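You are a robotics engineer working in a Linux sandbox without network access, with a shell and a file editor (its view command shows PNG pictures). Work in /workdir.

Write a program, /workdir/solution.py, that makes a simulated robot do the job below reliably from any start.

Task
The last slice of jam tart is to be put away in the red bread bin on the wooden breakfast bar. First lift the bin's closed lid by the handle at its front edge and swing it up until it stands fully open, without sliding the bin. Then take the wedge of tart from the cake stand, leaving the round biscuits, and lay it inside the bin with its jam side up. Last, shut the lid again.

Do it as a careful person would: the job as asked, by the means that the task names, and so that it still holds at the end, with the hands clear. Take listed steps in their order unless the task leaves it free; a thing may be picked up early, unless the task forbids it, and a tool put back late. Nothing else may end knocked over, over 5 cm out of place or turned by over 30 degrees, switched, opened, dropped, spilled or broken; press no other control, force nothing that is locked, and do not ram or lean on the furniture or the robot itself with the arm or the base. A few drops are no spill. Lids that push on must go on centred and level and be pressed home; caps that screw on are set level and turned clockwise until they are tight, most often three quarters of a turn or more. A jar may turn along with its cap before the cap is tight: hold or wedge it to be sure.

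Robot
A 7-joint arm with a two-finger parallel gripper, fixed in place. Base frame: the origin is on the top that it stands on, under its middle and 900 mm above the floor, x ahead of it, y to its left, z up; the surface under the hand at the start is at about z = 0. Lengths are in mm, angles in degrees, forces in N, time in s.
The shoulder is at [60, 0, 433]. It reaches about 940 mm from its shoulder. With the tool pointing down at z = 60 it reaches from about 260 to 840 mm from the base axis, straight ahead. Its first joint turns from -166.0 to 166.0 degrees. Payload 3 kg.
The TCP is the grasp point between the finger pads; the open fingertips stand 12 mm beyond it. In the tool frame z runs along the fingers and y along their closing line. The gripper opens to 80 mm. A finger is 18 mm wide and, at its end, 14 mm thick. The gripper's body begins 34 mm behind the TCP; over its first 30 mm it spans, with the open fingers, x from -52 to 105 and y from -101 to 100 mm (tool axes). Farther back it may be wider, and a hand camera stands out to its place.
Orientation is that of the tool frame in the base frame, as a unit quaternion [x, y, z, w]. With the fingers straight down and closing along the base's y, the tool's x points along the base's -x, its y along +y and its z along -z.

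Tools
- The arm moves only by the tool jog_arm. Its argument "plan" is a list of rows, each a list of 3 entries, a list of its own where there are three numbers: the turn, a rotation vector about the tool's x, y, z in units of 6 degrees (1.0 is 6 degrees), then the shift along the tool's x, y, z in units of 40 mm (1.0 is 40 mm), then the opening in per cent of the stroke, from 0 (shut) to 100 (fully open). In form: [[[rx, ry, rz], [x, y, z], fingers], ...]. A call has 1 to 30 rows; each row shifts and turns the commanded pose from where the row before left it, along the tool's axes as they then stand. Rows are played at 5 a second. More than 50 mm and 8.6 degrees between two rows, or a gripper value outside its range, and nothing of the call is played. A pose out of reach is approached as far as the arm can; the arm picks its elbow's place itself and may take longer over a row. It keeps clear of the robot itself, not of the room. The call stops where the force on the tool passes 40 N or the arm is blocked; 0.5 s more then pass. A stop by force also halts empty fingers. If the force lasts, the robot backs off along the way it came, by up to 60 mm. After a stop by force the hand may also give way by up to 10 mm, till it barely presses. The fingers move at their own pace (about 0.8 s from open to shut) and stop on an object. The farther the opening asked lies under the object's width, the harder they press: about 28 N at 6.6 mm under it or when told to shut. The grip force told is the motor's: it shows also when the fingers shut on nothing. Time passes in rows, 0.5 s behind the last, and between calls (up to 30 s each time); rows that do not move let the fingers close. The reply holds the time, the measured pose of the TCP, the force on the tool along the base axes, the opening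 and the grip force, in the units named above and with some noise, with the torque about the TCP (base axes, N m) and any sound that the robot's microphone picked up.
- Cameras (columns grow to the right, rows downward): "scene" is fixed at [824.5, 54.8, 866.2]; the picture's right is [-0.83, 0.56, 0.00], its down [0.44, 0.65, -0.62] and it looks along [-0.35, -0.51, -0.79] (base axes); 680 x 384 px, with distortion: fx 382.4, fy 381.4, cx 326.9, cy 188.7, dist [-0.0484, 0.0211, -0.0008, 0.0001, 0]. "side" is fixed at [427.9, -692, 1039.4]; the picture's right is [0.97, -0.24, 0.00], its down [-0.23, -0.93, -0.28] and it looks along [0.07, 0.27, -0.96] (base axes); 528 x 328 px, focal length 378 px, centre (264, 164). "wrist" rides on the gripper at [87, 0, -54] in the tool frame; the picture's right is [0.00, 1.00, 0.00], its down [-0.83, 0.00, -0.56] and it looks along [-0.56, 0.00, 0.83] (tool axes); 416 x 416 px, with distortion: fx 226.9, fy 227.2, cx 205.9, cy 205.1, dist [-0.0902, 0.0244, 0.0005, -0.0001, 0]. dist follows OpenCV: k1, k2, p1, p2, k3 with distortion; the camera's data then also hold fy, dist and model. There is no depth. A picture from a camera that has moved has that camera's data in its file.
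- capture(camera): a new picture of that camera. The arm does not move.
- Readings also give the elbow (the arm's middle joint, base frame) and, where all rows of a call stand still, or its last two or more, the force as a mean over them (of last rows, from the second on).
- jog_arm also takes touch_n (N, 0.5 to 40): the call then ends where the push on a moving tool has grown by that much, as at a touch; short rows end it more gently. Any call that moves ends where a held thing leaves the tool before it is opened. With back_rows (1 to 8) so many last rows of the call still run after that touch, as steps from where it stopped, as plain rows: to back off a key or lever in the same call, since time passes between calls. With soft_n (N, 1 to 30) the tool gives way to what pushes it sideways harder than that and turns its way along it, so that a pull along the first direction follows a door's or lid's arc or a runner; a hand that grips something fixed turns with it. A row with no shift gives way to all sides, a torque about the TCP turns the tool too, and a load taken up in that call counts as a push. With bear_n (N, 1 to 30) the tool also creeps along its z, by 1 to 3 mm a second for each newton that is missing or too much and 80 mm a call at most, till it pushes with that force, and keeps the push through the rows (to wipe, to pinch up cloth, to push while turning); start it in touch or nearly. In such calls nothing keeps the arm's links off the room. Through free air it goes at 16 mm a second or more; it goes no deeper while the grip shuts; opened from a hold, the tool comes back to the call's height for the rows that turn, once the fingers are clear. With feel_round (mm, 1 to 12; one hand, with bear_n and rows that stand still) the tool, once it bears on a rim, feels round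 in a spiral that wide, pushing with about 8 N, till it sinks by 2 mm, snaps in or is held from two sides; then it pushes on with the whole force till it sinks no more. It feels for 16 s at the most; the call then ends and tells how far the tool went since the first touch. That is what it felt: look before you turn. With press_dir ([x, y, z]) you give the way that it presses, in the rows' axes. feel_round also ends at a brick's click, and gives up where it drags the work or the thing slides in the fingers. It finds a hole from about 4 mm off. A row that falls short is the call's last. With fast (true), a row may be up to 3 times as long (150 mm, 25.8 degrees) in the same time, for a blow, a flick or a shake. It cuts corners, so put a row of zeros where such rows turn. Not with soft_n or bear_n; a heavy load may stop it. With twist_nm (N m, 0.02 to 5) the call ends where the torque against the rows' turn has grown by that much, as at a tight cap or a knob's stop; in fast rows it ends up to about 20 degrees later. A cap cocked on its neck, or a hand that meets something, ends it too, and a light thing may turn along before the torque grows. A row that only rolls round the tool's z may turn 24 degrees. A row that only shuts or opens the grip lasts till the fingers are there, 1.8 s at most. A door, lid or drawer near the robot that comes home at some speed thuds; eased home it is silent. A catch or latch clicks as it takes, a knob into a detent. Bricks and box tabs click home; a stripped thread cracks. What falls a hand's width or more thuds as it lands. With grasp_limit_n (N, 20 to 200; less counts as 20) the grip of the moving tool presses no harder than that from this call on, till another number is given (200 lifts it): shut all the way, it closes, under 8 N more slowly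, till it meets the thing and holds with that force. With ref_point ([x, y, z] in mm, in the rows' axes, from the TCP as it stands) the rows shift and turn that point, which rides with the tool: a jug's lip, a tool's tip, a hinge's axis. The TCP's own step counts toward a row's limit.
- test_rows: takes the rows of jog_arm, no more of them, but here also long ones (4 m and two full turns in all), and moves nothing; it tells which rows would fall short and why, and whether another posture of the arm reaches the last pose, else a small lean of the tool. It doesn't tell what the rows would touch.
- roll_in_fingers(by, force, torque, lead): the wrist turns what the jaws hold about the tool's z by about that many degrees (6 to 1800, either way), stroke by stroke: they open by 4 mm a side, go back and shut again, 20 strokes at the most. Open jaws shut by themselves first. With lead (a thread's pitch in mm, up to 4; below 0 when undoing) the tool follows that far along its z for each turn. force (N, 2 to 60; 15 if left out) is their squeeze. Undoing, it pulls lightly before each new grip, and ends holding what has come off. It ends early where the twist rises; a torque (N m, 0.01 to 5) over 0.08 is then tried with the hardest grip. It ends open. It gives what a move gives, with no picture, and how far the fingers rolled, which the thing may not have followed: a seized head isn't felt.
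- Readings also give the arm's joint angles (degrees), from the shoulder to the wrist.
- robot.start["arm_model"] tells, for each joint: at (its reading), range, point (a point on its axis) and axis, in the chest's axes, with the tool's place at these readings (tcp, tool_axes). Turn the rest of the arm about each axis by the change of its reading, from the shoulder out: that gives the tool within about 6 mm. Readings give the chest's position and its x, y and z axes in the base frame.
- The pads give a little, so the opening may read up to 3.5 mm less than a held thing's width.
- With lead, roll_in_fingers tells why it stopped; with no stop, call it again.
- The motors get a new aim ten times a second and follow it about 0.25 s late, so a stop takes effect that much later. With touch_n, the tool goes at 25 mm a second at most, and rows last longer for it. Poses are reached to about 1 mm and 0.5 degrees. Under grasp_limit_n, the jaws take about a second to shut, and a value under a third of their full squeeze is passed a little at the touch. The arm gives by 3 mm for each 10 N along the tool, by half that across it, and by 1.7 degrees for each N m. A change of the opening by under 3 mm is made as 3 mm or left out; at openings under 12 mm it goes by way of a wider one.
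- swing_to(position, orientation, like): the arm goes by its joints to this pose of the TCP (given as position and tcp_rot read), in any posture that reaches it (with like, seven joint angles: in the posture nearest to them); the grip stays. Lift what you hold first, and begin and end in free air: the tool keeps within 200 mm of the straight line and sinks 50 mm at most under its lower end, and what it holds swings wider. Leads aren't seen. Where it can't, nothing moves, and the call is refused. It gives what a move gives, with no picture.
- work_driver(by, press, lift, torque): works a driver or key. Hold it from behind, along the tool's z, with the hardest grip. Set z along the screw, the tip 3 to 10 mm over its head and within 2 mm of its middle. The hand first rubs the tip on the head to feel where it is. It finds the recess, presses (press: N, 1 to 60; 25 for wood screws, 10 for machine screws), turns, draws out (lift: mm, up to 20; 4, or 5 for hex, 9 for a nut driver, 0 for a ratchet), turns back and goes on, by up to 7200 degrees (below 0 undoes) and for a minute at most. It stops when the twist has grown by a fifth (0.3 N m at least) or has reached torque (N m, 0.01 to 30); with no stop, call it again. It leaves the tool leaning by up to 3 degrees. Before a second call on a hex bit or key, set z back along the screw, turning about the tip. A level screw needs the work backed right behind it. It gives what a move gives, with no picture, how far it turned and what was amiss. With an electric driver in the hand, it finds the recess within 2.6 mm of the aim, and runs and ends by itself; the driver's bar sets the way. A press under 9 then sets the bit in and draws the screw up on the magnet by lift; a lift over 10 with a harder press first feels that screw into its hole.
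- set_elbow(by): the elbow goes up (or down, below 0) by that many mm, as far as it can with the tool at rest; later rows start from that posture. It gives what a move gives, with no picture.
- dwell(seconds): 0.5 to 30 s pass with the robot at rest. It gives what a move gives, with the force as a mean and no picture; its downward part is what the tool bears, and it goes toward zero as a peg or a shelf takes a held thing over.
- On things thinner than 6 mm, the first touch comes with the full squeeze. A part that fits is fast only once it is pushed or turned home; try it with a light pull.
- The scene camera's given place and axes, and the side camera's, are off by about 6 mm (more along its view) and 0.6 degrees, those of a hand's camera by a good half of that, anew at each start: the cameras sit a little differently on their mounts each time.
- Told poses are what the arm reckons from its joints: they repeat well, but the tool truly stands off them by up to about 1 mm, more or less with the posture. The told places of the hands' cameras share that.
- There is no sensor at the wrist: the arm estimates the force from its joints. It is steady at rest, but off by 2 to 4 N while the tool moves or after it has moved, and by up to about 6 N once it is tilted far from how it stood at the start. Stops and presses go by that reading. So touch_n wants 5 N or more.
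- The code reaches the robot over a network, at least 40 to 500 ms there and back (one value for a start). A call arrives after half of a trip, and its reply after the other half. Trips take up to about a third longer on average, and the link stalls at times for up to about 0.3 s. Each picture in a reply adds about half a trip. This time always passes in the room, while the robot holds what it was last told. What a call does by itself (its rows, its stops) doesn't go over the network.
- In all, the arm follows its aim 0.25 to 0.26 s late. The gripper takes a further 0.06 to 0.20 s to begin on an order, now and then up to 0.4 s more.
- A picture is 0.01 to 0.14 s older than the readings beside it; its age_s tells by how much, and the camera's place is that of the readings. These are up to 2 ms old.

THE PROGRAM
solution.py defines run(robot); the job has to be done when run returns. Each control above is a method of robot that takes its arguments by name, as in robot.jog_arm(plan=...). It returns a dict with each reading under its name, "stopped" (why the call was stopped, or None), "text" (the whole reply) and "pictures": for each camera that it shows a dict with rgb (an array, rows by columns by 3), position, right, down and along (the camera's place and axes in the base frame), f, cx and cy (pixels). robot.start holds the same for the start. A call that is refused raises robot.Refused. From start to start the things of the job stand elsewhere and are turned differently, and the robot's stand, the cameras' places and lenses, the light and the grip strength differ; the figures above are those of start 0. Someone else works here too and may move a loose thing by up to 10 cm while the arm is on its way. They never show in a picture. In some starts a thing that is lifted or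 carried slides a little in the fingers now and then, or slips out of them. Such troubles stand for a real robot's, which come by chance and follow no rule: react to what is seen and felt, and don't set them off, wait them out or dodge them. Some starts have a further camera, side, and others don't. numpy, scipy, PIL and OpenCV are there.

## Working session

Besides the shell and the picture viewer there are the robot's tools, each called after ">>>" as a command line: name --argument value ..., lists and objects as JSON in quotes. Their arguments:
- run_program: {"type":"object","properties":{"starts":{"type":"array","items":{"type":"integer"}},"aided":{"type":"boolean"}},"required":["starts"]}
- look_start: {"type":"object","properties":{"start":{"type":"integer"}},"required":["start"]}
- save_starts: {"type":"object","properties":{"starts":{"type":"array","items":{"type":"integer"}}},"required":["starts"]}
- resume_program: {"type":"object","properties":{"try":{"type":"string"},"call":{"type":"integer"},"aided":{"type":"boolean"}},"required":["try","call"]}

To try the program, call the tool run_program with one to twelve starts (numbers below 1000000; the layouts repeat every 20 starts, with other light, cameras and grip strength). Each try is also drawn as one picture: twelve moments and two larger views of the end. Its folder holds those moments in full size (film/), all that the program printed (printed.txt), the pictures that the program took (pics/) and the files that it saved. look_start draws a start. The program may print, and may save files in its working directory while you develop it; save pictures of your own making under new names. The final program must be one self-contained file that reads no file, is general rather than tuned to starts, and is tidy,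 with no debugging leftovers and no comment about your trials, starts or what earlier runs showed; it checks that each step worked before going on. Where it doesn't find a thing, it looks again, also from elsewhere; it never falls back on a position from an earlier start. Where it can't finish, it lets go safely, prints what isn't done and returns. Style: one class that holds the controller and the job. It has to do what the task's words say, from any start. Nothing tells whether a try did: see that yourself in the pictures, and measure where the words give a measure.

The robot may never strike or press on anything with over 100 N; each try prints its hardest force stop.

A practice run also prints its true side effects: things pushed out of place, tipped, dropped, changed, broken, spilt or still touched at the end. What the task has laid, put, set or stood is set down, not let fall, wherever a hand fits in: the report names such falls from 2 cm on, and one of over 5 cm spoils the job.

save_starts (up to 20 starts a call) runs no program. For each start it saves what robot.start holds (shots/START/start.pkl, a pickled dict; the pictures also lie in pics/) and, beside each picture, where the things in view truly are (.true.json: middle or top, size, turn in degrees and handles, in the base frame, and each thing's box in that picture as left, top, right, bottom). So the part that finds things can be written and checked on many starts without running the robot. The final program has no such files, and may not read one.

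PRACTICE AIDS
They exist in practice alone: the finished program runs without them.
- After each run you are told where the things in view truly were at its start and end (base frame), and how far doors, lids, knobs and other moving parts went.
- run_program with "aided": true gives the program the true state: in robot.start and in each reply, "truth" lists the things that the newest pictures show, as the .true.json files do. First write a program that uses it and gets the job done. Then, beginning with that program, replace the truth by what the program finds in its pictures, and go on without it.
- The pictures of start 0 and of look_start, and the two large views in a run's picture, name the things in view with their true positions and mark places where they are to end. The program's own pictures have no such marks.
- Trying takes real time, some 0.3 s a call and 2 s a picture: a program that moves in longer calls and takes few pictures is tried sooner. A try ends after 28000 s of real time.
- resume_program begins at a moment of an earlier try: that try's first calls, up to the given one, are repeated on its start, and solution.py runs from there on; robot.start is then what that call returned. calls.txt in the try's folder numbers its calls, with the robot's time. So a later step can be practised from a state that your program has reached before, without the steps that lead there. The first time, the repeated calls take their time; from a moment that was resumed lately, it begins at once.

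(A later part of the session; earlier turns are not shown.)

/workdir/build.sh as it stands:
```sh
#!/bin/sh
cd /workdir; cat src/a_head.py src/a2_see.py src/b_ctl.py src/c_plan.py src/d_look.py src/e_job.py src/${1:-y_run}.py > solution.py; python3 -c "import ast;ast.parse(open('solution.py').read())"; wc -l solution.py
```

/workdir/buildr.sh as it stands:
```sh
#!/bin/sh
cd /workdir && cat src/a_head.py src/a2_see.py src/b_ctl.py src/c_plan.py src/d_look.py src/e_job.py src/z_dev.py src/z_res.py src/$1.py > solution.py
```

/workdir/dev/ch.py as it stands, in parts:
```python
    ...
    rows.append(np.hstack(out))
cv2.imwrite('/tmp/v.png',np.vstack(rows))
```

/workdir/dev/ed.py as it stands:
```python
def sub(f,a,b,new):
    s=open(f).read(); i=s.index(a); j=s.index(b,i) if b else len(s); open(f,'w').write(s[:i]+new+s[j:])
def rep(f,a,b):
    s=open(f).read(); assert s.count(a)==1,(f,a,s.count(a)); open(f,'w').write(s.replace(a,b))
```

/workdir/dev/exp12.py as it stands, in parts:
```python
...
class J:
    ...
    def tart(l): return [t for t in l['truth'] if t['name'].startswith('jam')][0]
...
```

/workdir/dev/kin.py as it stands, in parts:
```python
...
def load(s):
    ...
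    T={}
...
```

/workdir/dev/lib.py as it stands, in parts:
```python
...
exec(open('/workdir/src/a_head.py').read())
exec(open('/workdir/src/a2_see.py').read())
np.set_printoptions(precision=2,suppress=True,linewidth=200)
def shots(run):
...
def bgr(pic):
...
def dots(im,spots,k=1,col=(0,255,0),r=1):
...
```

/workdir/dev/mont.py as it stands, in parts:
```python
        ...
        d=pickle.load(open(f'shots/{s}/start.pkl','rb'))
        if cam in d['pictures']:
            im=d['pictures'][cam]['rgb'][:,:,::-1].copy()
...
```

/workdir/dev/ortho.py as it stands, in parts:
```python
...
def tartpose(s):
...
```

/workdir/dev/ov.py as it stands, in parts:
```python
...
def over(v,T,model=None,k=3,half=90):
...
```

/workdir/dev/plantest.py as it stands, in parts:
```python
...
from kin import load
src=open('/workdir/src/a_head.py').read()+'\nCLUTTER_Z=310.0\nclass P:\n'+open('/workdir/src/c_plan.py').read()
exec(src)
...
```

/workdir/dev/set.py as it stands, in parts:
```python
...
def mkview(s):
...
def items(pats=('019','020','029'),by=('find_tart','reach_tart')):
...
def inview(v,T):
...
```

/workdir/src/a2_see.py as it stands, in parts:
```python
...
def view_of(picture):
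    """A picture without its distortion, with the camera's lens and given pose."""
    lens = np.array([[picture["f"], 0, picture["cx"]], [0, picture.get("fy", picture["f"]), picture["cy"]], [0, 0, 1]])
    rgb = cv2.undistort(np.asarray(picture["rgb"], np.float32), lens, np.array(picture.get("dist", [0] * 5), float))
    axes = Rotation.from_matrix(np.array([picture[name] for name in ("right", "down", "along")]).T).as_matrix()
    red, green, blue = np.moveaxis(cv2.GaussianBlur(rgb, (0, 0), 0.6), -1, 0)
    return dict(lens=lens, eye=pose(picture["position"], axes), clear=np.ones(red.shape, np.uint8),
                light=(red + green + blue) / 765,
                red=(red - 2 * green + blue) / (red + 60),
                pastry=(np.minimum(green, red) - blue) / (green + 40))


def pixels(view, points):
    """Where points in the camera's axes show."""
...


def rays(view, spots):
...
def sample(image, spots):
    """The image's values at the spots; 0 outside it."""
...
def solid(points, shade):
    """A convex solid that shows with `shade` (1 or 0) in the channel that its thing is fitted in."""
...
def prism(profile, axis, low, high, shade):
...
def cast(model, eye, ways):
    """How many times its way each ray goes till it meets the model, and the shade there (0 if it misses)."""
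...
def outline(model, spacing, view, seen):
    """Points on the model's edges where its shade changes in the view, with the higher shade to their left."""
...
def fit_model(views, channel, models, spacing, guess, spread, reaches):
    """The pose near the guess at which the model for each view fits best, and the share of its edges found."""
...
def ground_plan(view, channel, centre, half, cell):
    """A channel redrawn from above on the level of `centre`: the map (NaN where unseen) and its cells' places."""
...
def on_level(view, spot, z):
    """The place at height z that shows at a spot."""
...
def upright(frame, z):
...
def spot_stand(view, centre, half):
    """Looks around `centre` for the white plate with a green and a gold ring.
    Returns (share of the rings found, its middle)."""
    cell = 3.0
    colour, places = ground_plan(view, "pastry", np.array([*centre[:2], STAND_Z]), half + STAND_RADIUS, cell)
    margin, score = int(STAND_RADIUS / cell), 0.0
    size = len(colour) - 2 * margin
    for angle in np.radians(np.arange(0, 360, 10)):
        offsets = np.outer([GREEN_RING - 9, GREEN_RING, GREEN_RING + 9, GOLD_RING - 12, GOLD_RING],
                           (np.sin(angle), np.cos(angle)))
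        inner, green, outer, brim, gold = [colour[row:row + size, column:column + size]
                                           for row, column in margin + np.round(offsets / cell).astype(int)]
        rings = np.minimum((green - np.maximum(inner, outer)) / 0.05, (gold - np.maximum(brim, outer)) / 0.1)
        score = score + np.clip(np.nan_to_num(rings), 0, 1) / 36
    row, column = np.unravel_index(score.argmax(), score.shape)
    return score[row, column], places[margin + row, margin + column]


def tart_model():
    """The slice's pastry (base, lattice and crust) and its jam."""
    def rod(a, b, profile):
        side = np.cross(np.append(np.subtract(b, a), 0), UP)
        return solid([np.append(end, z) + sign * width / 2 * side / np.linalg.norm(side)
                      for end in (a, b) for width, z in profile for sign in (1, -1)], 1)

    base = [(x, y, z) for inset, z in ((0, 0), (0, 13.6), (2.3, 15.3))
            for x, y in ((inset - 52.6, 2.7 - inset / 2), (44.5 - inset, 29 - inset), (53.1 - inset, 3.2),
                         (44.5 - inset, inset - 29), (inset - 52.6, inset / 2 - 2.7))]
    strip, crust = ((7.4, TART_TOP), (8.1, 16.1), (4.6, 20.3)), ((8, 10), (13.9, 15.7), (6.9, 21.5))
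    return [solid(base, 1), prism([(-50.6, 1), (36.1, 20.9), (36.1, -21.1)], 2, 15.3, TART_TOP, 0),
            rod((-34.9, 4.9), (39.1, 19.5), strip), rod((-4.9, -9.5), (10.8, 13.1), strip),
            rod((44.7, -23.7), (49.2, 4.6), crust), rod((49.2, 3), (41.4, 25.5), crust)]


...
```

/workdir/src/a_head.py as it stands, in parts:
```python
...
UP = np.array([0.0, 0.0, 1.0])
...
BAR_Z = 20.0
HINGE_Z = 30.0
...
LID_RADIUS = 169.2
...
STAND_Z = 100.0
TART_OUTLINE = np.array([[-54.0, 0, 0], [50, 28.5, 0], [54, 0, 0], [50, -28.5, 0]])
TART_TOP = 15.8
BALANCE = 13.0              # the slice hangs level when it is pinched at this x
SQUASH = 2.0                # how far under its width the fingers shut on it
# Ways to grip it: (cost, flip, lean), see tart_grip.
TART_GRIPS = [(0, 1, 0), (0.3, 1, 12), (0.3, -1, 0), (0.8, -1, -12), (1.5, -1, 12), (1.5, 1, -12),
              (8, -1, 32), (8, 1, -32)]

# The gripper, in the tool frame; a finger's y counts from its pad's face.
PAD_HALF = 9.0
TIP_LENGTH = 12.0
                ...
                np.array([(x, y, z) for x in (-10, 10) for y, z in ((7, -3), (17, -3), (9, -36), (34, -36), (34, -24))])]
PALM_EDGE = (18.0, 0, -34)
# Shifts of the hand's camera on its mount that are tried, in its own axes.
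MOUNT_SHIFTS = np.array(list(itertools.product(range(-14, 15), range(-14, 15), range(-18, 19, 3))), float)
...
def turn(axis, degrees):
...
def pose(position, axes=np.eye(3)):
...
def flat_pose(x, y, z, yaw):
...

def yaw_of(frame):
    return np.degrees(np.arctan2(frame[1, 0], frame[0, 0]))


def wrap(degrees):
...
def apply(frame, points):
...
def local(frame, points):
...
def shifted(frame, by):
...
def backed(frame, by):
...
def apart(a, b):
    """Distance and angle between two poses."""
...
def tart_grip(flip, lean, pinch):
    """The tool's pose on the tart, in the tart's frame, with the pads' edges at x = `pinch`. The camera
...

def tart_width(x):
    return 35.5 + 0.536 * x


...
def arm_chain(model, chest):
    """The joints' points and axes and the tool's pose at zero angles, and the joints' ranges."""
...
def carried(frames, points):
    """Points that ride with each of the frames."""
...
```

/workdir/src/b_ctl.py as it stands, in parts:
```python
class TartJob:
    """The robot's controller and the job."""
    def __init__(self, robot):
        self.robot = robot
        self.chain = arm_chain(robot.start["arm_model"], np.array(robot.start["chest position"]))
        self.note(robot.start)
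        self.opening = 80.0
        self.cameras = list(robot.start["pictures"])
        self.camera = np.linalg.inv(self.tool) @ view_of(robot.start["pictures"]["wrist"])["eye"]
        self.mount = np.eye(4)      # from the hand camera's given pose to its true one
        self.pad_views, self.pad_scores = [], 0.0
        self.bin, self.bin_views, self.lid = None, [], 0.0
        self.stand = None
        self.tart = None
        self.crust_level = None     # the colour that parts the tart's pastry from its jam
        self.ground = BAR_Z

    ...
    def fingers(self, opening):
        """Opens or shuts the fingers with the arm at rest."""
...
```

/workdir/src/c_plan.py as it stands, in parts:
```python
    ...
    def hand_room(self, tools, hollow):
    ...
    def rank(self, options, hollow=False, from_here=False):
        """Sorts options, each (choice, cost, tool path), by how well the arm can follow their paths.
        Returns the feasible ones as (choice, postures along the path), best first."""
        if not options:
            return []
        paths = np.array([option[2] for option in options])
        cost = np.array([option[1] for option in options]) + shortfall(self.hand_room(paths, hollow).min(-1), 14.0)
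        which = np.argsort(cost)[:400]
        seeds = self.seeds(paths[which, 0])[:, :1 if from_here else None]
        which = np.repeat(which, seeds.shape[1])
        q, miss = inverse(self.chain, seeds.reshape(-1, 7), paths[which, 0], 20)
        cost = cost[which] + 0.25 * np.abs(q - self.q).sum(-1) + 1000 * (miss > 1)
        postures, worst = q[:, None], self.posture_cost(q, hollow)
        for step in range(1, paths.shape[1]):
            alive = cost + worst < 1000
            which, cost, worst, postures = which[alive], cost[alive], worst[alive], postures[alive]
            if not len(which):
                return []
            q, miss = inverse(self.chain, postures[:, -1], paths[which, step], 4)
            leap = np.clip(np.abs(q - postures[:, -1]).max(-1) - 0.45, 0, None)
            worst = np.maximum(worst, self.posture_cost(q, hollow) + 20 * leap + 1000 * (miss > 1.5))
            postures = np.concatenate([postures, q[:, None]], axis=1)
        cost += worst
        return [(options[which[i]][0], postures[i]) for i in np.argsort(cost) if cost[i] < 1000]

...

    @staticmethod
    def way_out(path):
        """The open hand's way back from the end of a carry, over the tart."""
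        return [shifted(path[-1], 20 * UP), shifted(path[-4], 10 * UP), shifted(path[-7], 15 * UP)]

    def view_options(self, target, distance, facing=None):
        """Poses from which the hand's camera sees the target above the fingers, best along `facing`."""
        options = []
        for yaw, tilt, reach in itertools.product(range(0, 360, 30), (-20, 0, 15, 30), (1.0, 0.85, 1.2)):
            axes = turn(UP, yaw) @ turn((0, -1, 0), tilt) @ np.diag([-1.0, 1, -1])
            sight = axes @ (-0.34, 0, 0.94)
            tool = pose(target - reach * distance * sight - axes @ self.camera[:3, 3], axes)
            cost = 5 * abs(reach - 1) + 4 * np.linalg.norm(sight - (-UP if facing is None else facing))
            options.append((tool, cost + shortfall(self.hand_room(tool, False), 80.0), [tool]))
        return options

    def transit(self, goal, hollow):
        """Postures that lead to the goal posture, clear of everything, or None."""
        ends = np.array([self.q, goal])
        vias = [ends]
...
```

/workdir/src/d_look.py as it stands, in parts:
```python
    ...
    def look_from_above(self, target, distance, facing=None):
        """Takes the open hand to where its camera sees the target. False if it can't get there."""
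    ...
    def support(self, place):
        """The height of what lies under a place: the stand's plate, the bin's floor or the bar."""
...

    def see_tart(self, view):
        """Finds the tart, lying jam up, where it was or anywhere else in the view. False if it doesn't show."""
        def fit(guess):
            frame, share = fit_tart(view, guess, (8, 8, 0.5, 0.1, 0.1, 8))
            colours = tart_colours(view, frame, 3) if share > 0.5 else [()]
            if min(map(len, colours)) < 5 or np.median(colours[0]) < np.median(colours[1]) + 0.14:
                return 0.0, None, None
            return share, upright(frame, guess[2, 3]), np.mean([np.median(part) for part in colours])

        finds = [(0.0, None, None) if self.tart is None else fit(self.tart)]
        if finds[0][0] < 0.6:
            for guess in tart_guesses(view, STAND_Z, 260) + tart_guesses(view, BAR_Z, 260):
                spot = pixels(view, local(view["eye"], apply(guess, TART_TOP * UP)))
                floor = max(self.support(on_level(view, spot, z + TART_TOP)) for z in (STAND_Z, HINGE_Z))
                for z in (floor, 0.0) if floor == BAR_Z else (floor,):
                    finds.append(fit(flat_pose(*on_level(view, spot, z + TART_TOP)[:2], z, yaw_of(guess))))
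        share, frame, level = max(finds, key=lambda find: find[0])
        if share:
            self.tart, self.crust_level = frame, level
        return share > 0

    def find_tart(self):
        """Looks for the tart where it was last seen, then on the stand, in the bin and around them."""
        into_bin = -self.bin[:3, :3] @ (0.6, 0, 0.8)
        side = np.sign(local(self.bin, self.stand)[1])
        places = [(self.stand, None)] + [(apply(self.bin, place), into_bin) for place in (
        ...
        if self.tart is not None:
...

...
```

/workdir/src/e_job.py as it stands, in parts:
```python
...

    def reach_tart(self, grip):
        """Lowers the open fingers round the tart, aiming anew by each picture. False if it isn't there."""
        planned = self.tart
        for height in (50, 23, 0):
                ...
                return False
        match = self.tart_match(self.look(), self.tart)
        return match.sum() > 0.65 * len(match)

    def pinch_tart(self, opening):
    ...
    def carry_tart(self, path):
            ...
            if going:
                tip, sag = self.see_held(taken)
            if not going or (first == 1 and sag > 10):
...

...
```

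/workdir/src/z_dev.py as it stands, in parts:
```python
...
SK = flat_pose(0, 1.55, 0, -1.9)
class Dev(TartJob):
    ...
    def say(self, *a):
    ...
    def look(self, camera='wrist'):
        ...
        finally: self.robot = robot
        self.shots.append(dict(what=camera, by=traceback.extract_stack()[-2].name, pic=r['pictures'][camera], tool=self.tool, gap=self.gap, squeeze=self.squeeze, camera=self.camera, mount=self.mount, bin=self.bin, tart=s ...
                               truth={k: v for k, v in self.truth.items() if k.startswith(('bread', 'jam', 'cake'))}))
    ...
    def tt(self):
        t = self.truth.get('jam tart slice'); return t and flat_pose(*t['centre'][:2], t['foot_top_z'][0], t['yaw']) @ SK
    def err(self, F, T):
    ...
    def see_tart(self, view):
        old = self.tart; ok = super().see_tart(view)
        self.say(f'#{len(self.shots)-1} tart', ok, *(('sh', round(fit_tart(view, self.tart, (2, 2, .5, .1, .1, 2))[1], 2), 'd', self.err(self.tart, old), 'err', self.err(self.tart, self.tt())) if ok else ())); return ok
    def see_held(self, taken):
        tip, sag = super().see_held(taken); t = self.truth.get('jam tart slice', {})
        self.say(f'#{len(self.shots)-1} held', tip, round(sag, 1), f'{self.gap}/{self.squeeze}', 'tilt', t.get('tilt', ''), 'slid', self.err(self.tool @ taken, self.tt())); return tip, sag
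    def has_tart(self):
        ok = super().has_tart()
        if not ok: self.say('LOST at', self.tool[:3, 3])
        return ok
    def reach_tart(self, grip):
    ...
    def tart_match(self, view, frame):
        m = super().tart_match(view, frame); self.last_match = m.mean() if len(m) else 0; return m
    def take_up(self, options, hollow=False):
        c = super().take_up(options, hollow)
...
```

```bash
cd /workdir && cp -r src /tmp/src_bak && mkdir -p bak && cp -r src bak/src_029 && python3 - <<'E'
exec(open('dev/ed.py').read())
f='src/a2_see.py'
rep(f,'''                pastry=(np.minimum(green, red) - blue) / (green + 40))''',
'''                yellow=(np.minimum(green, red) - blue) / 100,
                tint=(np.minimum(green, red) - blue) / (green + 40))''')
rep(f,'ground_plan(view, "pastry", np.array([*centre[:2], STAND_Z])','ground_plan(view, "tint", np.array([*centre[:2], STAND_Z])')
sub(f,'def tart_model():',None,'''def tart_models():
    """The slice by whether its jam is up: its base, jam, lattice and crust, or else only its base."""
    def rod(a, b, profile):
        side = np.cross(np.append(np.subtract(b, a), 0), UP)
        return solid([np.append(end, z) + sign * width / 2 * side / np.linalg.norm(side)
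                      for end in (a, b) for width, z in profile for sign in (1, -1)], 1)

    base = np.array([(x, y, z) for inset, z in ((0, 0), (0, 13.6), (2.3, 15.3))
                     for x, y in ((inset - 52.6, 2.7 - inset / 2), (44.5 - inset, 29 - inset), (53.1 - inset, 3.2),
                                  (44.5 - inset, inset - 29), (inset - 52.6, inset / 2 - 2.7))])
    strip, crust = ((7.4, TART_TOP), (8.1, 16.1), (4.6, 20.3)), ((8, 10), (13.9, 15.7), (6.9, 21.5))
    return {True: [solid(base, 1), prism([(-50.6, 1), (36.1, 20.9), (36.1, -21.1)], 2, 15.3, TART_TOP, 0),
                   rod((-34.9, 4.9), (39.1, 19.5), strip), rod((-4.9, -9.5), (10.8, 13.1), strip),
                   rod((44.7, -23.7), (49.2, 4.6), crust), rod((49.2, 3), (41.4, 25.5), crust)],
            False: [solid(base * (1, -1, -1) + TART_THICK * UP, 1)]}


TART_MODELS = tart_models()


def tart_plan():
    """A grid on the tart's top, and which of its points lie on pastry, on jam and just outside the slice."""
    steps = np.arange(-68, 68.1, TART_CELL)
    grid = np.stack([*np.meshgrid(steps, steps), np.full((len(steps), len(steps)), TART_TOP)], axis=-1)
    reach, shade = [image.reshape(grid.shape[:2])
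                    for image in cast(TART_MODELS[True], 1e4 * UP, grid.reshape(-1, 3) - 1e4 * UP)]
    body = np.isfinite(reach)
    return grid, [shade == 1, body & (shade == 0), ndimage.binary_dilation(body, iterations=4) & ~body]


TART_GRID, TART_PARTS = tart_plan()


def tart_guesses(view, z):
    """The likeliest ways for a tart to lie at about height z in the view, each as (jam up, pose)."""
    colour, places = ground_plan(view, "yellow", on_level(view, view["lens"][:2, 2], z + TART_TOP), 300, TART_CELL)
    if not np.isfinite(colour).any():
        return []
    colour = np.nan_to_num(colour, nan=np.nanmedian(colour)).astype(np.float32)
    yaws, guesses = np.arange(0, 360, 7.5), []
    for jam_up, weights in ((True, (1, -0.7, -0.3)), (False, (0.6, 0.4, -1))):
        pattern = sum(weight * part / part.sum() for weight, part in zip(weights, TART_PARTS)).astype(np.float32)
        scores = np.stack([cv2.filter2D(colour, -1, ndimage.rotate(pattern, -yaw, reshape=False, order=1))
                           for yaw in yaws])
        peaks = np.argwhere(scores == ndimage.maximum_filter(scores, (5, 9, 9), mode=("wrap", "nearest", "nearest")))
        peaks = peaks[np.argsort(-scores[tuple(peaks.T)])[:3]]
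        guesses += [(jam_up, flat_pose(*places[row, column, :2], z, yaws[k])) for k, row, column in peaks]
    return guesses


def fit_tart(views, jam_up, guess, spread):
    """The tart's pose near a guess, and the share of its edges that were found."""
    closeness = max(1.0, 0.7 * views[0]["lens"][0, 0] / apart(views[0]["eye"], guess)[0])
    return fit_model(views, "yellow", [TART_MODELS[jam_up]] * len(views), 2.5, guess, spread,
                     closeness * np.array([8, 5, 3, 2]))


def has_tart_colours(view, jam_up, frame):
    """Whether the view shows a tart's colours at that pose: pastry that stands out, with or without jam."""
    spots = pixels(view, local(view["eye"], apply(frame, TART_GRID)))
    colour, clear = sample(view["yellow"], spots), sample(view["clear"], spots) > 0
    if min(clear[part].mean() for part in TART_PARTS) < 0.4:
        return False
    pastry, jam, around = [np.median(colour[part & clear]) for part in TART_PARTS]
    return pastry > 0.2 and (jam < 0.7 * pastry if jam_up else around < 0.8 * pastry < jam)


def tart_matches(view, jam_up, frames):
    """How well the view agrees (up to 1) with a tart at each of these poses, which lie close together."""
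    spots = 5.0 * np.argwhere(view["clear"][::5, ::5])[:, ::-1]
    ways = rays(view, spots) @ view["eye"][:3, :3].T
    reach, shade = np.stack([cast(TART_MODELS[jam_up], local(frame, view["eye"][:3, 3]), ways @ frame[:3, :3])
                             for frame in frames], axis=1)
    near = np.isfinite(reach).any(axis=0)
    rows = np.vstack([np.clip(sample(view["tint"] - view["red"] / 2, spots[near]), 0, 0.25), shade[:, near]])
    rows -= rows.mean(axis=1, keepdims=True)
    rows /= np.linalg.norm(rows, axis=1, keepdims=True) + 1e-9
    return rows[1:] @ rows[0]
''')
rep('src/a_head.py','TART_TOP = 15.8\n','TART_TOP = 15.8\nTART_THICK = 17.0\nTART_CELL = 2.0             # the grid that it is searched for on\n')
f='src/d_look.py'
sub(f,'    def see_tart(self','    def find_tart','''    def see_tart(self, view):
        """Finds the tart and which side is up, where it was or anywhere in the view. False if it doesn't show."""
        def fit(jam_up, guess):
            frame, share = fit_tart([view], jam_up, guess, (8, 8, 0.5, 0.1, 0.1, 8))
            sure = share > (0.5 if jam_up else 0.65) and has_tart_colours(view, jam_up, frame)
            return share * sure, jam_up, guess @ upright(np.linalg.inv(guess) @ frame, 0)

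        finds = [(0.0, True, None) if self.tart is None else fit(self.jam_up, self.tart)]
        if finds[0][0] < 0.6:
            for jam_up, guess in tart_guesses(view, STAND_Z) + tart_guesses(view, BAR_Z):
                spot = pixels(view, local(view["eye"], apply(guess, TART_TOP * UP)))
                floor = max(self.support(on_level(view, spot, z + TART_TOP)) for z in (STAND_Z, HINGE_Z))
                for z in (floor, floor / 2, 0.0) if floor == BAR_Z else (floor,):
                    finds.append(fit(jam_up, flat_pose(*on_level(view, spot, z + TART_TOP)[:2], z, yaw_of(guess))))
        share, jam_up, frame = max(finds, key=lambda find: find[0])
        if share:
            self.tart, self.jam_up = frame, jam_up
        return share > 0

''')
rep('src/b_ctl.py','''        self.tart = None
        self.crust_level = None     # the colour that parts the tart's pastry from its jam
''','''        self.tart, self.jam_up = None, True
''')
E
cat > dev/ev10.py <<'E'
from set import *
exec(''.join(open(f'/workdir/src/{n}.py').read() for n in ('b_ctl','c_plan','d_look','e_job')))
pats=sys.argv[1].split(','); n=0; E=[]; t0=time.time()
for name,i,s in items(pats,by=('find_tart','reach_tart','study_bin','measure_tart')):
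    t=s['truth']['jam tart slice']; v=mkview(s); up=t['tilt']<90
    T=tartpose(s)@(SK if up else flat_pose(0,-1.55,0,1.9)); vis=inview(v,T)
    if s['tool'][2,3]<T[2,3]+25 or s['stand'] is None: continue
    j=TartJob.__new__(TartJob); j.bin,j.stand,j.jam_up=s['bin'],s['stand'],s.get('jam_up',True); j.tart=s['tart']
    ok=j.see_tart(v); n+=1
    if ok: e=err(j.tart,T); E.append(abs(e))
    if (not ok and vis>0.7 and not (s['by']=='study_bin' and i>8)) or (ok and (abs(e).max()>4 or j.jam_up!=up)):
        print(name,i,s['by'],'vis',vis,'tilt',t['tilt'],ok,*((j.jam_up,e,round(fit_tart([v],j.jam_up,j.tart,(2,2,.5,.1,.1,2))[1],2)) if ok else ()))
print(n,len(E),np.percentile(E,[50,90],axis=0),time.time()-t0)
E
cd dev; OMP_NUM_THREADS=1 python3 ev10.py 020 > /tmp/a.txt & cd /workdir/dev; OMP_NUM_THREADS=1 python3 ev10.py 029; wait; cat /tmp/a.txt
```

```text
029_13 11 find_tart vis 0.0 tilt 0 True False [-850.72  406.01 -100.    -76.28] 0.76
029_3 3 study_bin vis 0.0 tilt 0 True False [-789.5   149.73  -90.    -82.76] 0.69
029_3 15 find_tart vis 1.0 tilt 172 False
029_3 16 find_tart vis 0.0 tilt 172 True False [-396.04  -88.27    0.   -176.66] 0.63
029_3 21 find_tart vis 1.0 tilt 172 False
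110 80 [[0.69 0.43 0.   0.31]
 [2.31 1.53 0.   0.74]] 77.96520566940308
020_18 9 reach_tart vis 1.0 tilt 0 True False [ 419.45 -273.42  -80.    -16.61] 0.72
020_3 3 study_bin vis 0.0 tilt 0 True False [-789.49  149.77  -90.    -82.81] 0.69
020_7 16 find_tart vis 1.0 tilt 180 True False [ 5.36 -2.98  0.    0.5 ] 0.84
020_7 17 find_tart vis 1.0 tilt 180 True False [  0.16  -7.3  -20.     0.23] 0.88
020_7 20 find_tart vis 1.0 tilt 180 True False [-17.21   8.29 -20.     0.26] 0.84
020_7 26 find_tart vis 0.75 tilt 180 False
66 50 [[0.71 0.54 0.   0.23]
 [2.69 2.79 0.   0.72]] 48.2696099281311
```

```bash
cd /workdir && cat > dev/ev11.py <<'E'
from set import *
exec(''.join(open(f'/workdir/src/{n}.py').read() for n in ('b_ctl','c_plan','d_look','e_job')))
ims=[]
for a in sys.argv[1:]:
    r,st,i=a.split(':'); s=pickle.load(open(f'/workdir/runs/{r}_start{st}/shots.pkl','rb'))[int(i)]; v=mkview(s)
    j=TartJob.__new__(TartJob); j.bin,j.stand,j.jam_up=s['bin'],s['stand'],s.get('jam_up',True); j.tart=s['tart']
    ok=j.see_tart(v); im=bgr(s['pic'])
    if ok:
        seen=np.linalg.inv(v['eye'])@j.tart; dots(im,pixels(v,apply(seen,outline(TART_MODELS[j.jam_up],6,v,seen)[0]))); print(a,local(j.bin,j.tart[:3,3]))
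    cv2.putText(im,a,(4,16),0,0.6,(0,255,255),2); ims.append(im[:380])
while len(ims)%3: ims.append(ims[0]*0)
cv2.imwrite('/tmp/v.png',np.vstack([np.hstack(ims[i:i+3]) for i in range(0,len(ims),3)]))
E
cd dev; python3 ev11.py 029:13:11 029:3:3 029:3:16 020:18:9 029:3:15 029:3:21
```

```text
029:13:11 [ -46.42 -508.98    0.  ]
029:3:3 [  17.35 -337.15   10.  ]
029:3:16 [ 147.92 -258.58    0.  ]
020:18:9 [417.26 903.72  20.  ]
```

View /tmp/v.png

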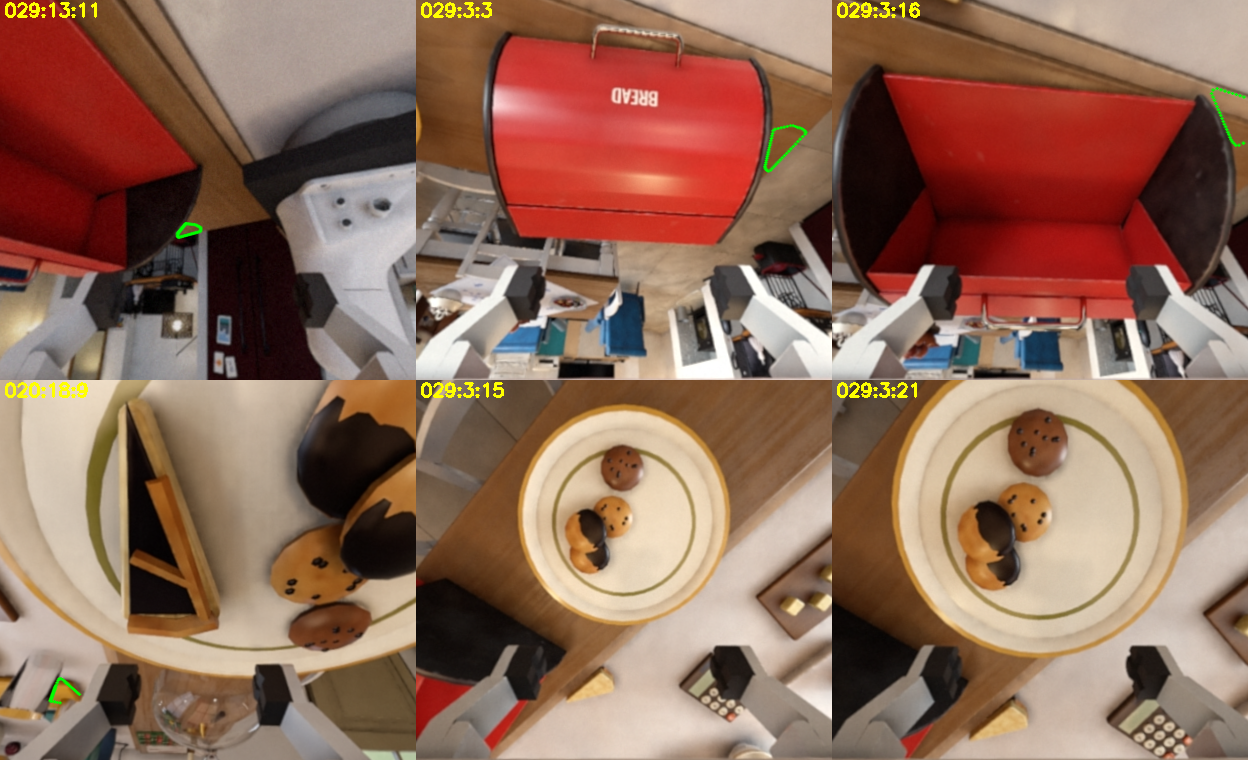

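```bash
cd /workdir && python3 - <<'E'
exec(open('dev/ed.py').read())
f='src/a2_see.py'
sub(f,'def has_tart_colours','def tart_matches','''def has_tart_colours(view, jam_up, frame):
    """Whether the view shows a tart's colours at that pose: jam within pastry, or plain pastry that stands out."""
    spots = pixels(view, local(view["eye"], apply(frame, TART_GRID)))
    colour, clear = sample(view["yellow"], spots), sample(view["clear"], spots) > 0
    eye = local(frame, view["eye"][:3, 3])
    if min(clear[part].mean() for part in TART_PARTS) < 0.5 or np.linalg.norm(eye) > 520:
        return False
    beside = np.isinf(cast(TART_MODELS[jam_up], eye, TART_GRID.reshape(-1, 3) - eye)[0]).reshape(clear.shape)
    pastry, jam = [np.median(colour[part & clear]) for part in TART_PARTS[:2]]
    around = colour[TART_PARTS[2] & clear & beside] < 0.8 * pastry
    return pastry > 0.2 and (jam < 0.7 * pastry if jam_up else jam > 0.8 * pastry and around.sum() > 0.9 * len(around))


''')
E
cd dev; OMP_NUM_THREADS=1 python3 ev10.py 020,019 > /tmp/a.txt & cd /workdir/dev; OMP_NUM_THREADS=1 python3 ev10.py 029,028; wait; cat /tmp/a.txt
```

```text
029_13 22 find_tart vis 1.0 tilt 0 False
029_13 25 find_tart vis 0.75 tilt 0 False
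029_3 15 find_tart vis 1.0 tilt 172 False
029_3 21 find_tart vis 1.0 tilt 172 False
115 80 [[0.63 0.4  0.   0.31]
 [2.02 1.36 0.   0.7 ]] 82.47274899482727
020_7 16 find_tart vis 1.0 tilt 180 True False [ 5.36 -2.98  0.    0.5 ] 0.84
020_7 17 find_tart vis 1.0 tilt 180 True False [  0.16  -7.3  -20.     0.23] 0.88
020_7 20 find_tart vis 1.0 tilt 180 True False [-17.21   8.29 -20.     0.26] 0.84
020_7 26 find_tart vis 0.75 tilt 180 False
019_5 17 reach_tart vis 1.0 tilt 0 False
019_5 18 reach_tart vis 1.0 tilt 0 True True [4.21 0.13 4.   0.42] 0.51
019_7 14 reach_tart vis 1.0 tilt 0 False
019_7 24 reach_tart vis 1.0 tilt 0 False
019_7 29 reach_tart vis 1.0 tilt 0 False
019_7 35 reach_tart vis 1.0 tilt 0 True True [ 4.9  -0.43  2.   -0.68] 0.51
019_9 24 find_tart vis 0.75 tilt 0 False
183 142 [[0.95 0.5  0.   0.26]
 [2.63 1.45 2.   0.67]] 115.62673139572144
```

```bash
cd /workdir && python3 - <<'E'
exec(open('dev/ed.py').read())
f='src/d_look.py'
sub(f,'    def find_tart',None,'''    def lies_on(self, floor):
        return all(self.support(corner) == floor for corner in apply(self.tart, TART_OUTLINE))

    def measure_tart(self, view):
        """Looks at a tart that may lie aslant, or at any height, from two more sides. False if they disagree."""
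        views = [view]
        for side in (0.45, -0.45):
            if self.look_from_above(self.tart[:3, 3], 220, -self.bin[:3, :3] @ (0.35, side, 0.82)):
                views.append(self.look())
        sight = self.tart[:3, 3] - view["eye"][:3, 3]
        frame, share = max((fit_tart(views, self.jam_up, shifted(self.tart, sight * rise / sight[2]), (8,) * 6)
                            for rise in (0, -12, 12)), key=lambda find: find[1])
        if share > 0.45:
            self.tart = frame
        return share > 0.45

    def find_tart(self):
        """Looks for the tart where it was last seen, then on the stand, in the bin and around them."""
        into_bin = -self.bin[:3, :3] @ (0.6, 0, 0.8)
        side = np.sign(local(self.bin, self.stand)[1])
        places = [(self.stand, None)] + [(apply(self.bin, place), into_bin) for place in (
            (90, 0, HINGE_Z), (230, side * 200, BAR_Z), (240, side * 420, BAR_Z), (200, -side * 150, BAR_Z))]
        if self.tart is not None:
            places.insert(0, (self.tart[:3, 3], None if self.lies_on(STAND_Z) else into_bin))
        for distance in (320, 230):
            for place, facing in places:
                if self.look_from_above(place, distance, facing):
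                    view = self.look()
                    share, middle = spot_stand(view, self.stand, 120)
                    if share > 0.4:
                        self.stand = middle
                    if self.see_tart(view) and (self.lies_on(STAND_Z) or self.lies_on(HINGE_Z)
                                                or self.measure_tart(view)):
                        return
        raise RuntimeError("the tart is nowhere to be seen")

    def see_held(self, taken):
        """How the tart, once at `taken` in the tool frame, sits between the fingers now: by how many degrees
        its crust has tipped down, how far its lowest point has sunk, and how well that matches the view."""
        view = self.look()
        level, tips = view["hand"] @ taken, np.arange(-32, 33, 4)
        frames = [level @ turned_about((BALANCE, 0, TART_THICK / 2), (0, 1, 0), tip) for tip in tips]
        matches = tart_matches(view, self.jam_up, frames)
        best = np.argmax(matches - 0.001 * np.abs(tips))
        lowest = carried(np.array([level, frames[best]]), TART_OUTLINE)[..., 2].min(axis=1)
        return tips[best], max(lowest[0] - lowest[1], 0.0), matches[best]

    def tart_is_inside(self):
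        """Whether the tart lies jam up on the bin's floor, clear of the lid's way."""
        front = local(self.bin, apply(self.tart, TART_OUTLINE))[:, 0].max()
        return self.jam_up and self.lies_on(HINGE_Z) and front < LID_RADIUS - 7
''')
rep('src/a_head.py','''def yaw_of(frame):''','''def turned_about(point, axis, degrees):
    axes = turn(axis, degrees)
    return pose(point - axes @ point, axes)


def yaw_of(frame):''')
f='src/e_job.py'
rep(f,'''        match = self.tart_match(self.look(), self.tart)
        return match.sum() > 0.65 * len(match)
''','''        return self.see_held(np.linalg.inv(self.tool) @ self.tart)[2] > 0.25
''')
rep(f,'tip, sag = self.see_held(taken)','tip, sag, _ = self.see_held(taken)')
f='src/z_dev.py'
rep(f,"tart=self.tart, lid","tart=self.tart, jam_up=self.jam_up, lid")
rep(f,"fit_tart(view, self.tart, (2, 2, .5, .1, .1, 2))[1], 2),","fit_tart([view], self.jam_up, self.tart, (2, 2, .5, .1, .1, 2))[1], 2), 'up' if self.jam_up else 'DOWN',")
rep(f,"return t and flat_pose(*t['centre'][:2], t['foot_top_z'][0], t['yaw']) @ SK","return t and flat_pose(*t['centre'][:2], t['centre'][2] - 8.5, t['yaw']) @ (SK if t['tilt'] < 90 else flat_pose(0, -1.55, 0, 1.9))")
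sub(f,"    def see_held","    def has_tart","""    def see_held(self, taken):
        tip, sag, m = super().see_held(taken); t = self.truth.get('jam tart slice', {})
        self.say(f'#{len(self.shots)-1} held', tip, round(sag, 1), 'm', round(m, 2), f'{self.gap}/{self.squeeze}', 'tilt', t.get('tilt', ''), 'slid', self.err(self.tool @ taken, self.tt())); return tip, sag, m
    def measure_tart(self, view):
        ok = super().measure_tart(view); t = self.truth.get('jam tart slice', {})
        self.say('measured', ok, local(self.bin, self.tart[:3, 3]), 'head', round(wrap(yaw_of(self.tart) - yaw_of(self.bin))), 'up', np.degrees(self.tart[2, :2]), 'true tilt', t.get('tilt'), 'err', self.err(self.tart, self.tt())); return ok
""")
sub(f,"    def reach_tart","    def take_up","""    def reach_tart(self, grip):
        ok = super().reach_tart(grip); self.say('reach', ok); return ok
""")
E
./build.sh z_dev; grep -n "" runs/029_start19/calls.txt | sed -n 52,72p | cut -c1-120; grep "held\|grip\|tart" runs/029_start19/log.txt | cut -c1-80; cat dev/plantest2.py
```

```text
1360 solution.py
52:52 89.7 s jog_arm
53:53 90.0 s capture
54:54 92.7 s jog_arm
55:55 93.9 s jog_arm
56:56 98.0 s jog_arm
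57:57 99.4 s jog_arm
58:58 101.9 s swing_to
59:59 104.0 s swing_to
60:60 104.3 s capture
61:61 107.6 s swing_to
62:62 109.4 s swing_to
63:63 111.2 s swing_to
64:64 111.5 s test_rows
65:65 111.9 s capture
66:66 113.5 s jog_arm
67:67 113.9 s capture
68:68 117.6 s jog_arm
69:69 118.9 s dwell
70:70 120.3 s jog_arm
71:71 121.7 s dwell
72:72 124.1 s jog_arm
49 #6 tart True sh 0.94 d  err [ 0.5 -1.3  0.   0.2]
57 grip 1.0 12 [ 80.  85. 245. 120.]
57 #7 tart True sh 0.88 d [-0.1  0.8  0.  -0. ] err [ 0.4 -0.5  0.   0.2]
60 #8 tart True sh 0.85 d [ 0.7 -0.2  0.  -0.1] err [ 1.1 -0.7  0.   0.1]
62 #9 tart True sh 0.61 d [-0.9  0.3  0.  -0.4] err [ 0.1 -0.4  0.  -0.2]
68    stop: stopped in row 1: the held thing left the tool; th F [-0.  -1.2 -0.9
75 #11 held 0 0.1 39.6/0.7 tilt 0 slid [ 0.5  0.5 -0.3 -0.2]
81 #12 held 0 0.0 39.6/1.7 tilt 0 slid [ 0.5  0.2 -0.5 -0.5]
85 #13 held 0 0.0 39.6/1.7 tilt 0 slid [ 0.2 -0.   0.3 -0.6]
90 #14 held 0 0.2 39.6/1.2 tilt 0 slid [ 0.2  0.4 -0.3 -0.5]
104 #15 tart True sh 0.61 d [-0.7 -2.5  0.  -2.7] err [-1.4 -1.   0.  -3.3]
148 #19 tart False
import sys; sys.path.insert(0,'/workdir/dev')
from plantest import *
for s in map(int,sys.argv[1:]):
    p,tart=setup(s); out=[]
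    for f,l in [(1,0),(-1,0),(-1,12),(-1,22),(-1,32),(1,-12),(1,-22),(1,12),(-1,-12)]:
        r=p.rank(p.carry_options(tart,[(0,tart_grip(f,l))]),hollow=True)
        out.append(f"{p.best_cost:4.0f}({r[0][0][1][1]:3d},{r[0][0][1][3]})" if r else '      -      ')
    print(f'{s:2d}',' '.join(out))
```

```bash
cd /workdir && python3 - <<'E'
exec(open('dev/ed.py').read())
rep('src/a_head.py','''              (8, -1, 32), (8, 1, -32)]
''','''              (8, -1, 32), (8, 1, -32)]
TURN_PINCH = 27.0           # to turn it over, it is pinched at this x
TURN_LEAN = -45.0
''')
rep('src/a_head.py','''def tart_width(x):''','''def turn_path(grip, way):
    """The tool's way, in the tart's frame, that turns the slice over. With its tip on the floor it pivots between
    the pads as they rise, till it lies along the fingers. The wrist rolls it half round and lowers it again."""
    def raised(slope):
        return turned_about(TART_OUTLINE[0], (0, -1, 0), slope)

    def pivoted(angle):
        return turned_about(apply(grip, PAD_CORNER), (0, 1, 0), angle) @ grip

    def rolled(angle):
        return turned_about(TART_THICK / 2 * UP, (way, 0, 0), angle)

    along = 90 + TURN_LEAN
    return ([raised(54 * share) @ pivoted(along * share) for share in np.linspace(0, 1, 5)]
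            + [raised(54) @ rolled(angle) @ pivoted(along) for angle in range(30, 181, 30)]
            + [raised(54 - sunk) @ rolled(180) @ pivoted(along + 1.2 * sunk) for sunk in (15, 30)])


def tart_width(x):''')
rep('src/a_head.py','PALM_EDGE = (18.0, 0, -34)\n','PAD_CORNER = (-8.3, 0, -3.4)\nPALM_EDGE = (18.0, 0, -34)\n')
rep('src/c_plan.py','''    @staticmethod
    def way_out''','''    @staticmethod
    def turn_options(tart, cost=0.0):
        """Ways to turn over a tart that lies at this pose."""
        options = []
        for way in (1, -1):
            path = list(tart @ np.array(turn_path(tart_grip(1, TURN_LEAN, TURN_PINCH), way)))
            path = [backed(shifted(path[0], 50 * UP), 40)] + path + [backed(path[-1], 70)]
            options.append(((tart, way), cost, path))
        return options

    def turning_place(self):
        """The heading and depth in the bin's mouth at which the arm can best turn the tart over, or None."""
        options = [((heading, depth), cost, path)
                   for heading, depth in itertools.product(range(-45, 46, 15), (105, 120, 132))
                   for _, cost, path in self.turn_options(self.bin @ flat_pose(depth, 0, HINGE_Z, heading), depth / 25)]
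        return next((place for place, _ in self.rank(options, hollow=True)), None)

    @staticmethod
    def way_out''')
E
cat dev/plantest.py
```

```text
import sys,time; sys.path.insert(0,'/workdir/dev')
from kin import load
src=open('/workdir/src/a_head.py').read()+'\nCLUTTER_Z=310.0\nclass P:\n'+open('/workdir/src/c_plan.py').read()
exec(src)
np.set_printoptions(precision=0,suppress=True,linewidth=200)
def setup(s):
    d,T=load(s); p=P(); p.chain=arm_chain(d['arm_model'],np.array(d['chest position'])); p.q=np.radians(d['joint angles'])
    piv=T['bread bin lid']['pivot']; p.bin=flat_pose(piv[0],piv[1],0,T['bread bin']['yaw']-90); p.ground=BAR_Z
    t=T['jam tart slice']; tart=flat_pose(*t['centre'][:2],100,t['yaw'])
    p.stand=apply(tart,(-5,35 if s!=8 else -80,0))
    return p,tart
if __name__=='__main__':
  for s in map(int,sys.argv[1:]):
    p,tart=setup(s); t=time.time()
    r=p.rank(p.lid_options(0,78)); 
    print(s,'lid',len(r),r and (r[0][0],round(p.best_cost,1),np.degrees(r[0][1][2]),np.degrees(r[0][1][8])),round(time.time()-t,1)); t=time.time()
    if r: p.q=r[0][1][-1]
    grips=[(abs(l)/8+(f<0)*0.5,tart_grip(f,l)) for f in (1,-1) for l in (0,8,-8,15,-15,25,-25)]
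    r=p.rank(p.carry_options(tart,grips),hollow=True)
    if r:
        g,route=r[0][0]; print('   tart',len(r),'flip',-np.sign(g[0,0]),'lean',round(np.degrees(np.arcsin(g[0,2]))),round(route[0]),route[1:],round(p.best_cost,1),np.degrees(r[0][1][1]),np.degrees(r[0][1][-2]),round(time.time()-t,1))
    else: print('   tart none')
```

```bash
cd /workdir && cat > dev/pt.py <<'E'
import sys,time; sys.path.insert(0,'/workdir/dev')
from kin import load
import pickle,glob
exec(''.join(open(f'/workdir/src/{n}.py').read() for n in ('a_head','a2_see','b_ctl','c_plan','d_look','e_job')).replace("        cost += worst\n","        cost += worst; self.costs=np.sort(cost)\n"))
np.set_printoptions(precision=0,suppress=True,linewidth=200)
def setup(s):
    d,T=load(s); p=TartJob.__new__(TartJob); p.chain=arm_chain(d['arm_model'],np.array(d['chest position'])); p.q=np.radians(d['joint angles'])
    piv=T['bread bin lid']['pivot']; p.bin=flat_pose(piv[0],piv[1],0,T['bread bin']['yaw']-90); p.ground=BAR_Z; p.jam_up=True; p.lid=78
    t=T['jam tart slice']; tart=flat_pose(*t['centre'][:2],100,t['yaw'])
    st=[v for k,v in T.items() if k.startswith('cake')]
    if st: p.stand=np.array([*st[0]['centre'][:2],100.])
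    else: p.stand=max((spot_stand(view_of(v), (150, 0), 950) for v in d['pictures'].values()),key=lambda f:f[0])[1]
    return p,tart
if __name__=='__main__':
  for s in range(20):
    p,tart=setup(s); out=[]
    for h in range(-45,46,15):
        r=p.rank([((d,c[1]),cost,path) for d in (105,120,132) for c,cost,path in p.turn_options(p.bin@flat_pose(d,0,HINGE_Z,h),0)],hollow=True)
        out.append(f'{p.costs[0]:3.0f}({r[0][0][0]},{r[0][0][1]:2d})' if r else '     -     ')
    print(f'{s:2d}',*out,local(p.bin,(0,0,0))[:2],local(p.bin,p.stand)[:2])
  path=np.array(p.turn_options(p.bin@flat_pose(120,0,HINGE_Z,0))[0][2]); print(p.hand_room(path,True)); print(local(p.bin,path[:,:3,3]).T)
E
python3 dev/pt.py
```

```text
 0   2(132,-1)   2(132,-1)  10(132,-1)      -       11(132,-1)      -        2(132, 1) [885.  33.] [167. 382.]
 1   2(132,-1)   2(132,-1)  17(132,-1)      -        7(132, 1)   4(132, 1)   2(132, 1) [837.  35.] [ 83. 504.]
 2   4(132,-1)  13(120,-1)  10(132,-1)      -        5(132, 1)   1(132, 1)   1(132, 1) [ 849. -127.] [110. 409.]
 3   2(132,-1)   2(132,-1)  10(132,-1)      -       10(132, 1)   8(120, 1)   2(132, 1) [824.  46.] [131. 448.]
 4   2(132,-1)   2(132,-1)   4(132,-1)      -           -        3(132, 1)   2(132, 1) [843. 127.] [ 92. 459.]
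 5   2(132,-1)   2(132,-1)   3(132,-1)   7(132,-1)      -        8(132, 1)      -      [811. 242.] [ 66. 509.]
 6      -           -           -           -        9(132, 1)   3(132, 1)   3(132, 1) [ 365. -240.] [ 95. 436.]
 7   2(132,-1)   2(132,-1)   3(132,-1)   6(132,-1)  18(132,-1)   9(132, 1)   2(132, 1) [842. 235.] [ 84. 440.]
 8   2(132,-1)   2(132,-1)   7(132,-1)      -           -        3(132, 1)   4(132, 1) [794. 129.] [ 36. 477.]
 9   2(132,-1)   2(132,-1)   3(132,-1)      -           -        5(132, 1)   4(132, 1) [805. 170.] [ 51. 419.]
10   3(132,-1)   2(132,-1)   3(132,-1)   5(132,-1)  17(132,-1)      -           -      [845. 257.] [ 94. 440.]
11      -           -           -           -        7(132, 1)   4(132, 1)   4(132, 1) [ 460. -127.] [114. 400.]
12   2(132,-1)   1(132,-1)   3(132,-1)   4(132,-1)   9(132,-1)      -           -      [910. 252.] [ 74. 446.]
13      -           -        6(132, 1)   5(132, 1)   4(132, 1)   2(132, 1)   2(132, 1) [ 413. -270.] [ 89. 399.]
14   2(132,-1)   2(132,-1)  10(132,-1)      -           -        2(132, 1)   2(132, 1) [821.  83.] [ 31. 379.]
15   2(132,-1)   2(132,-1)   3(132,-1)      -           -        3(132, 1)   4(132, 1) [819. 178.] [ 81. 426.]
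16      -           -        5(132, 1)   5(132, 1)   3(132, 1)   1(132, 1)   2(132, 1) [ 447. -328.] [107. 393.]
17   2(132,-1)   2(132,-1)   4(132,-1)  16(132,-1)      -           -        3(132, 1) [877. 104.] [ 93. 441.]
18      -           -           -           -        6(132, 1)   4(132, 1)   4(132, 1) [ 351. -232.] [122. 454.]
19      -           -        5(132, 1)   5(132, 1)   3(132, 1)   2(132, 1)   2(132, 1) [ 364. -342.] [117. 360.]
[77. 21. 42. 33. 15. -4.  7.  8.  8. 20. 51. 43. 36. 25. 77.]
[[166. 138. 133. 123. 110.  94.  95.  99. 104. 109. 113. 115. 131. 143. 178.]
 [ -0.  -0.  -0.   0.  -0.   0.  -6. -11. -13. -11.  -6.  -0.  -0.   0.   0.]
 [125.  46.  64.  81.  94. 105. 104. 101.  97.  93.  91.  90.  76.  59. 120.]]
```

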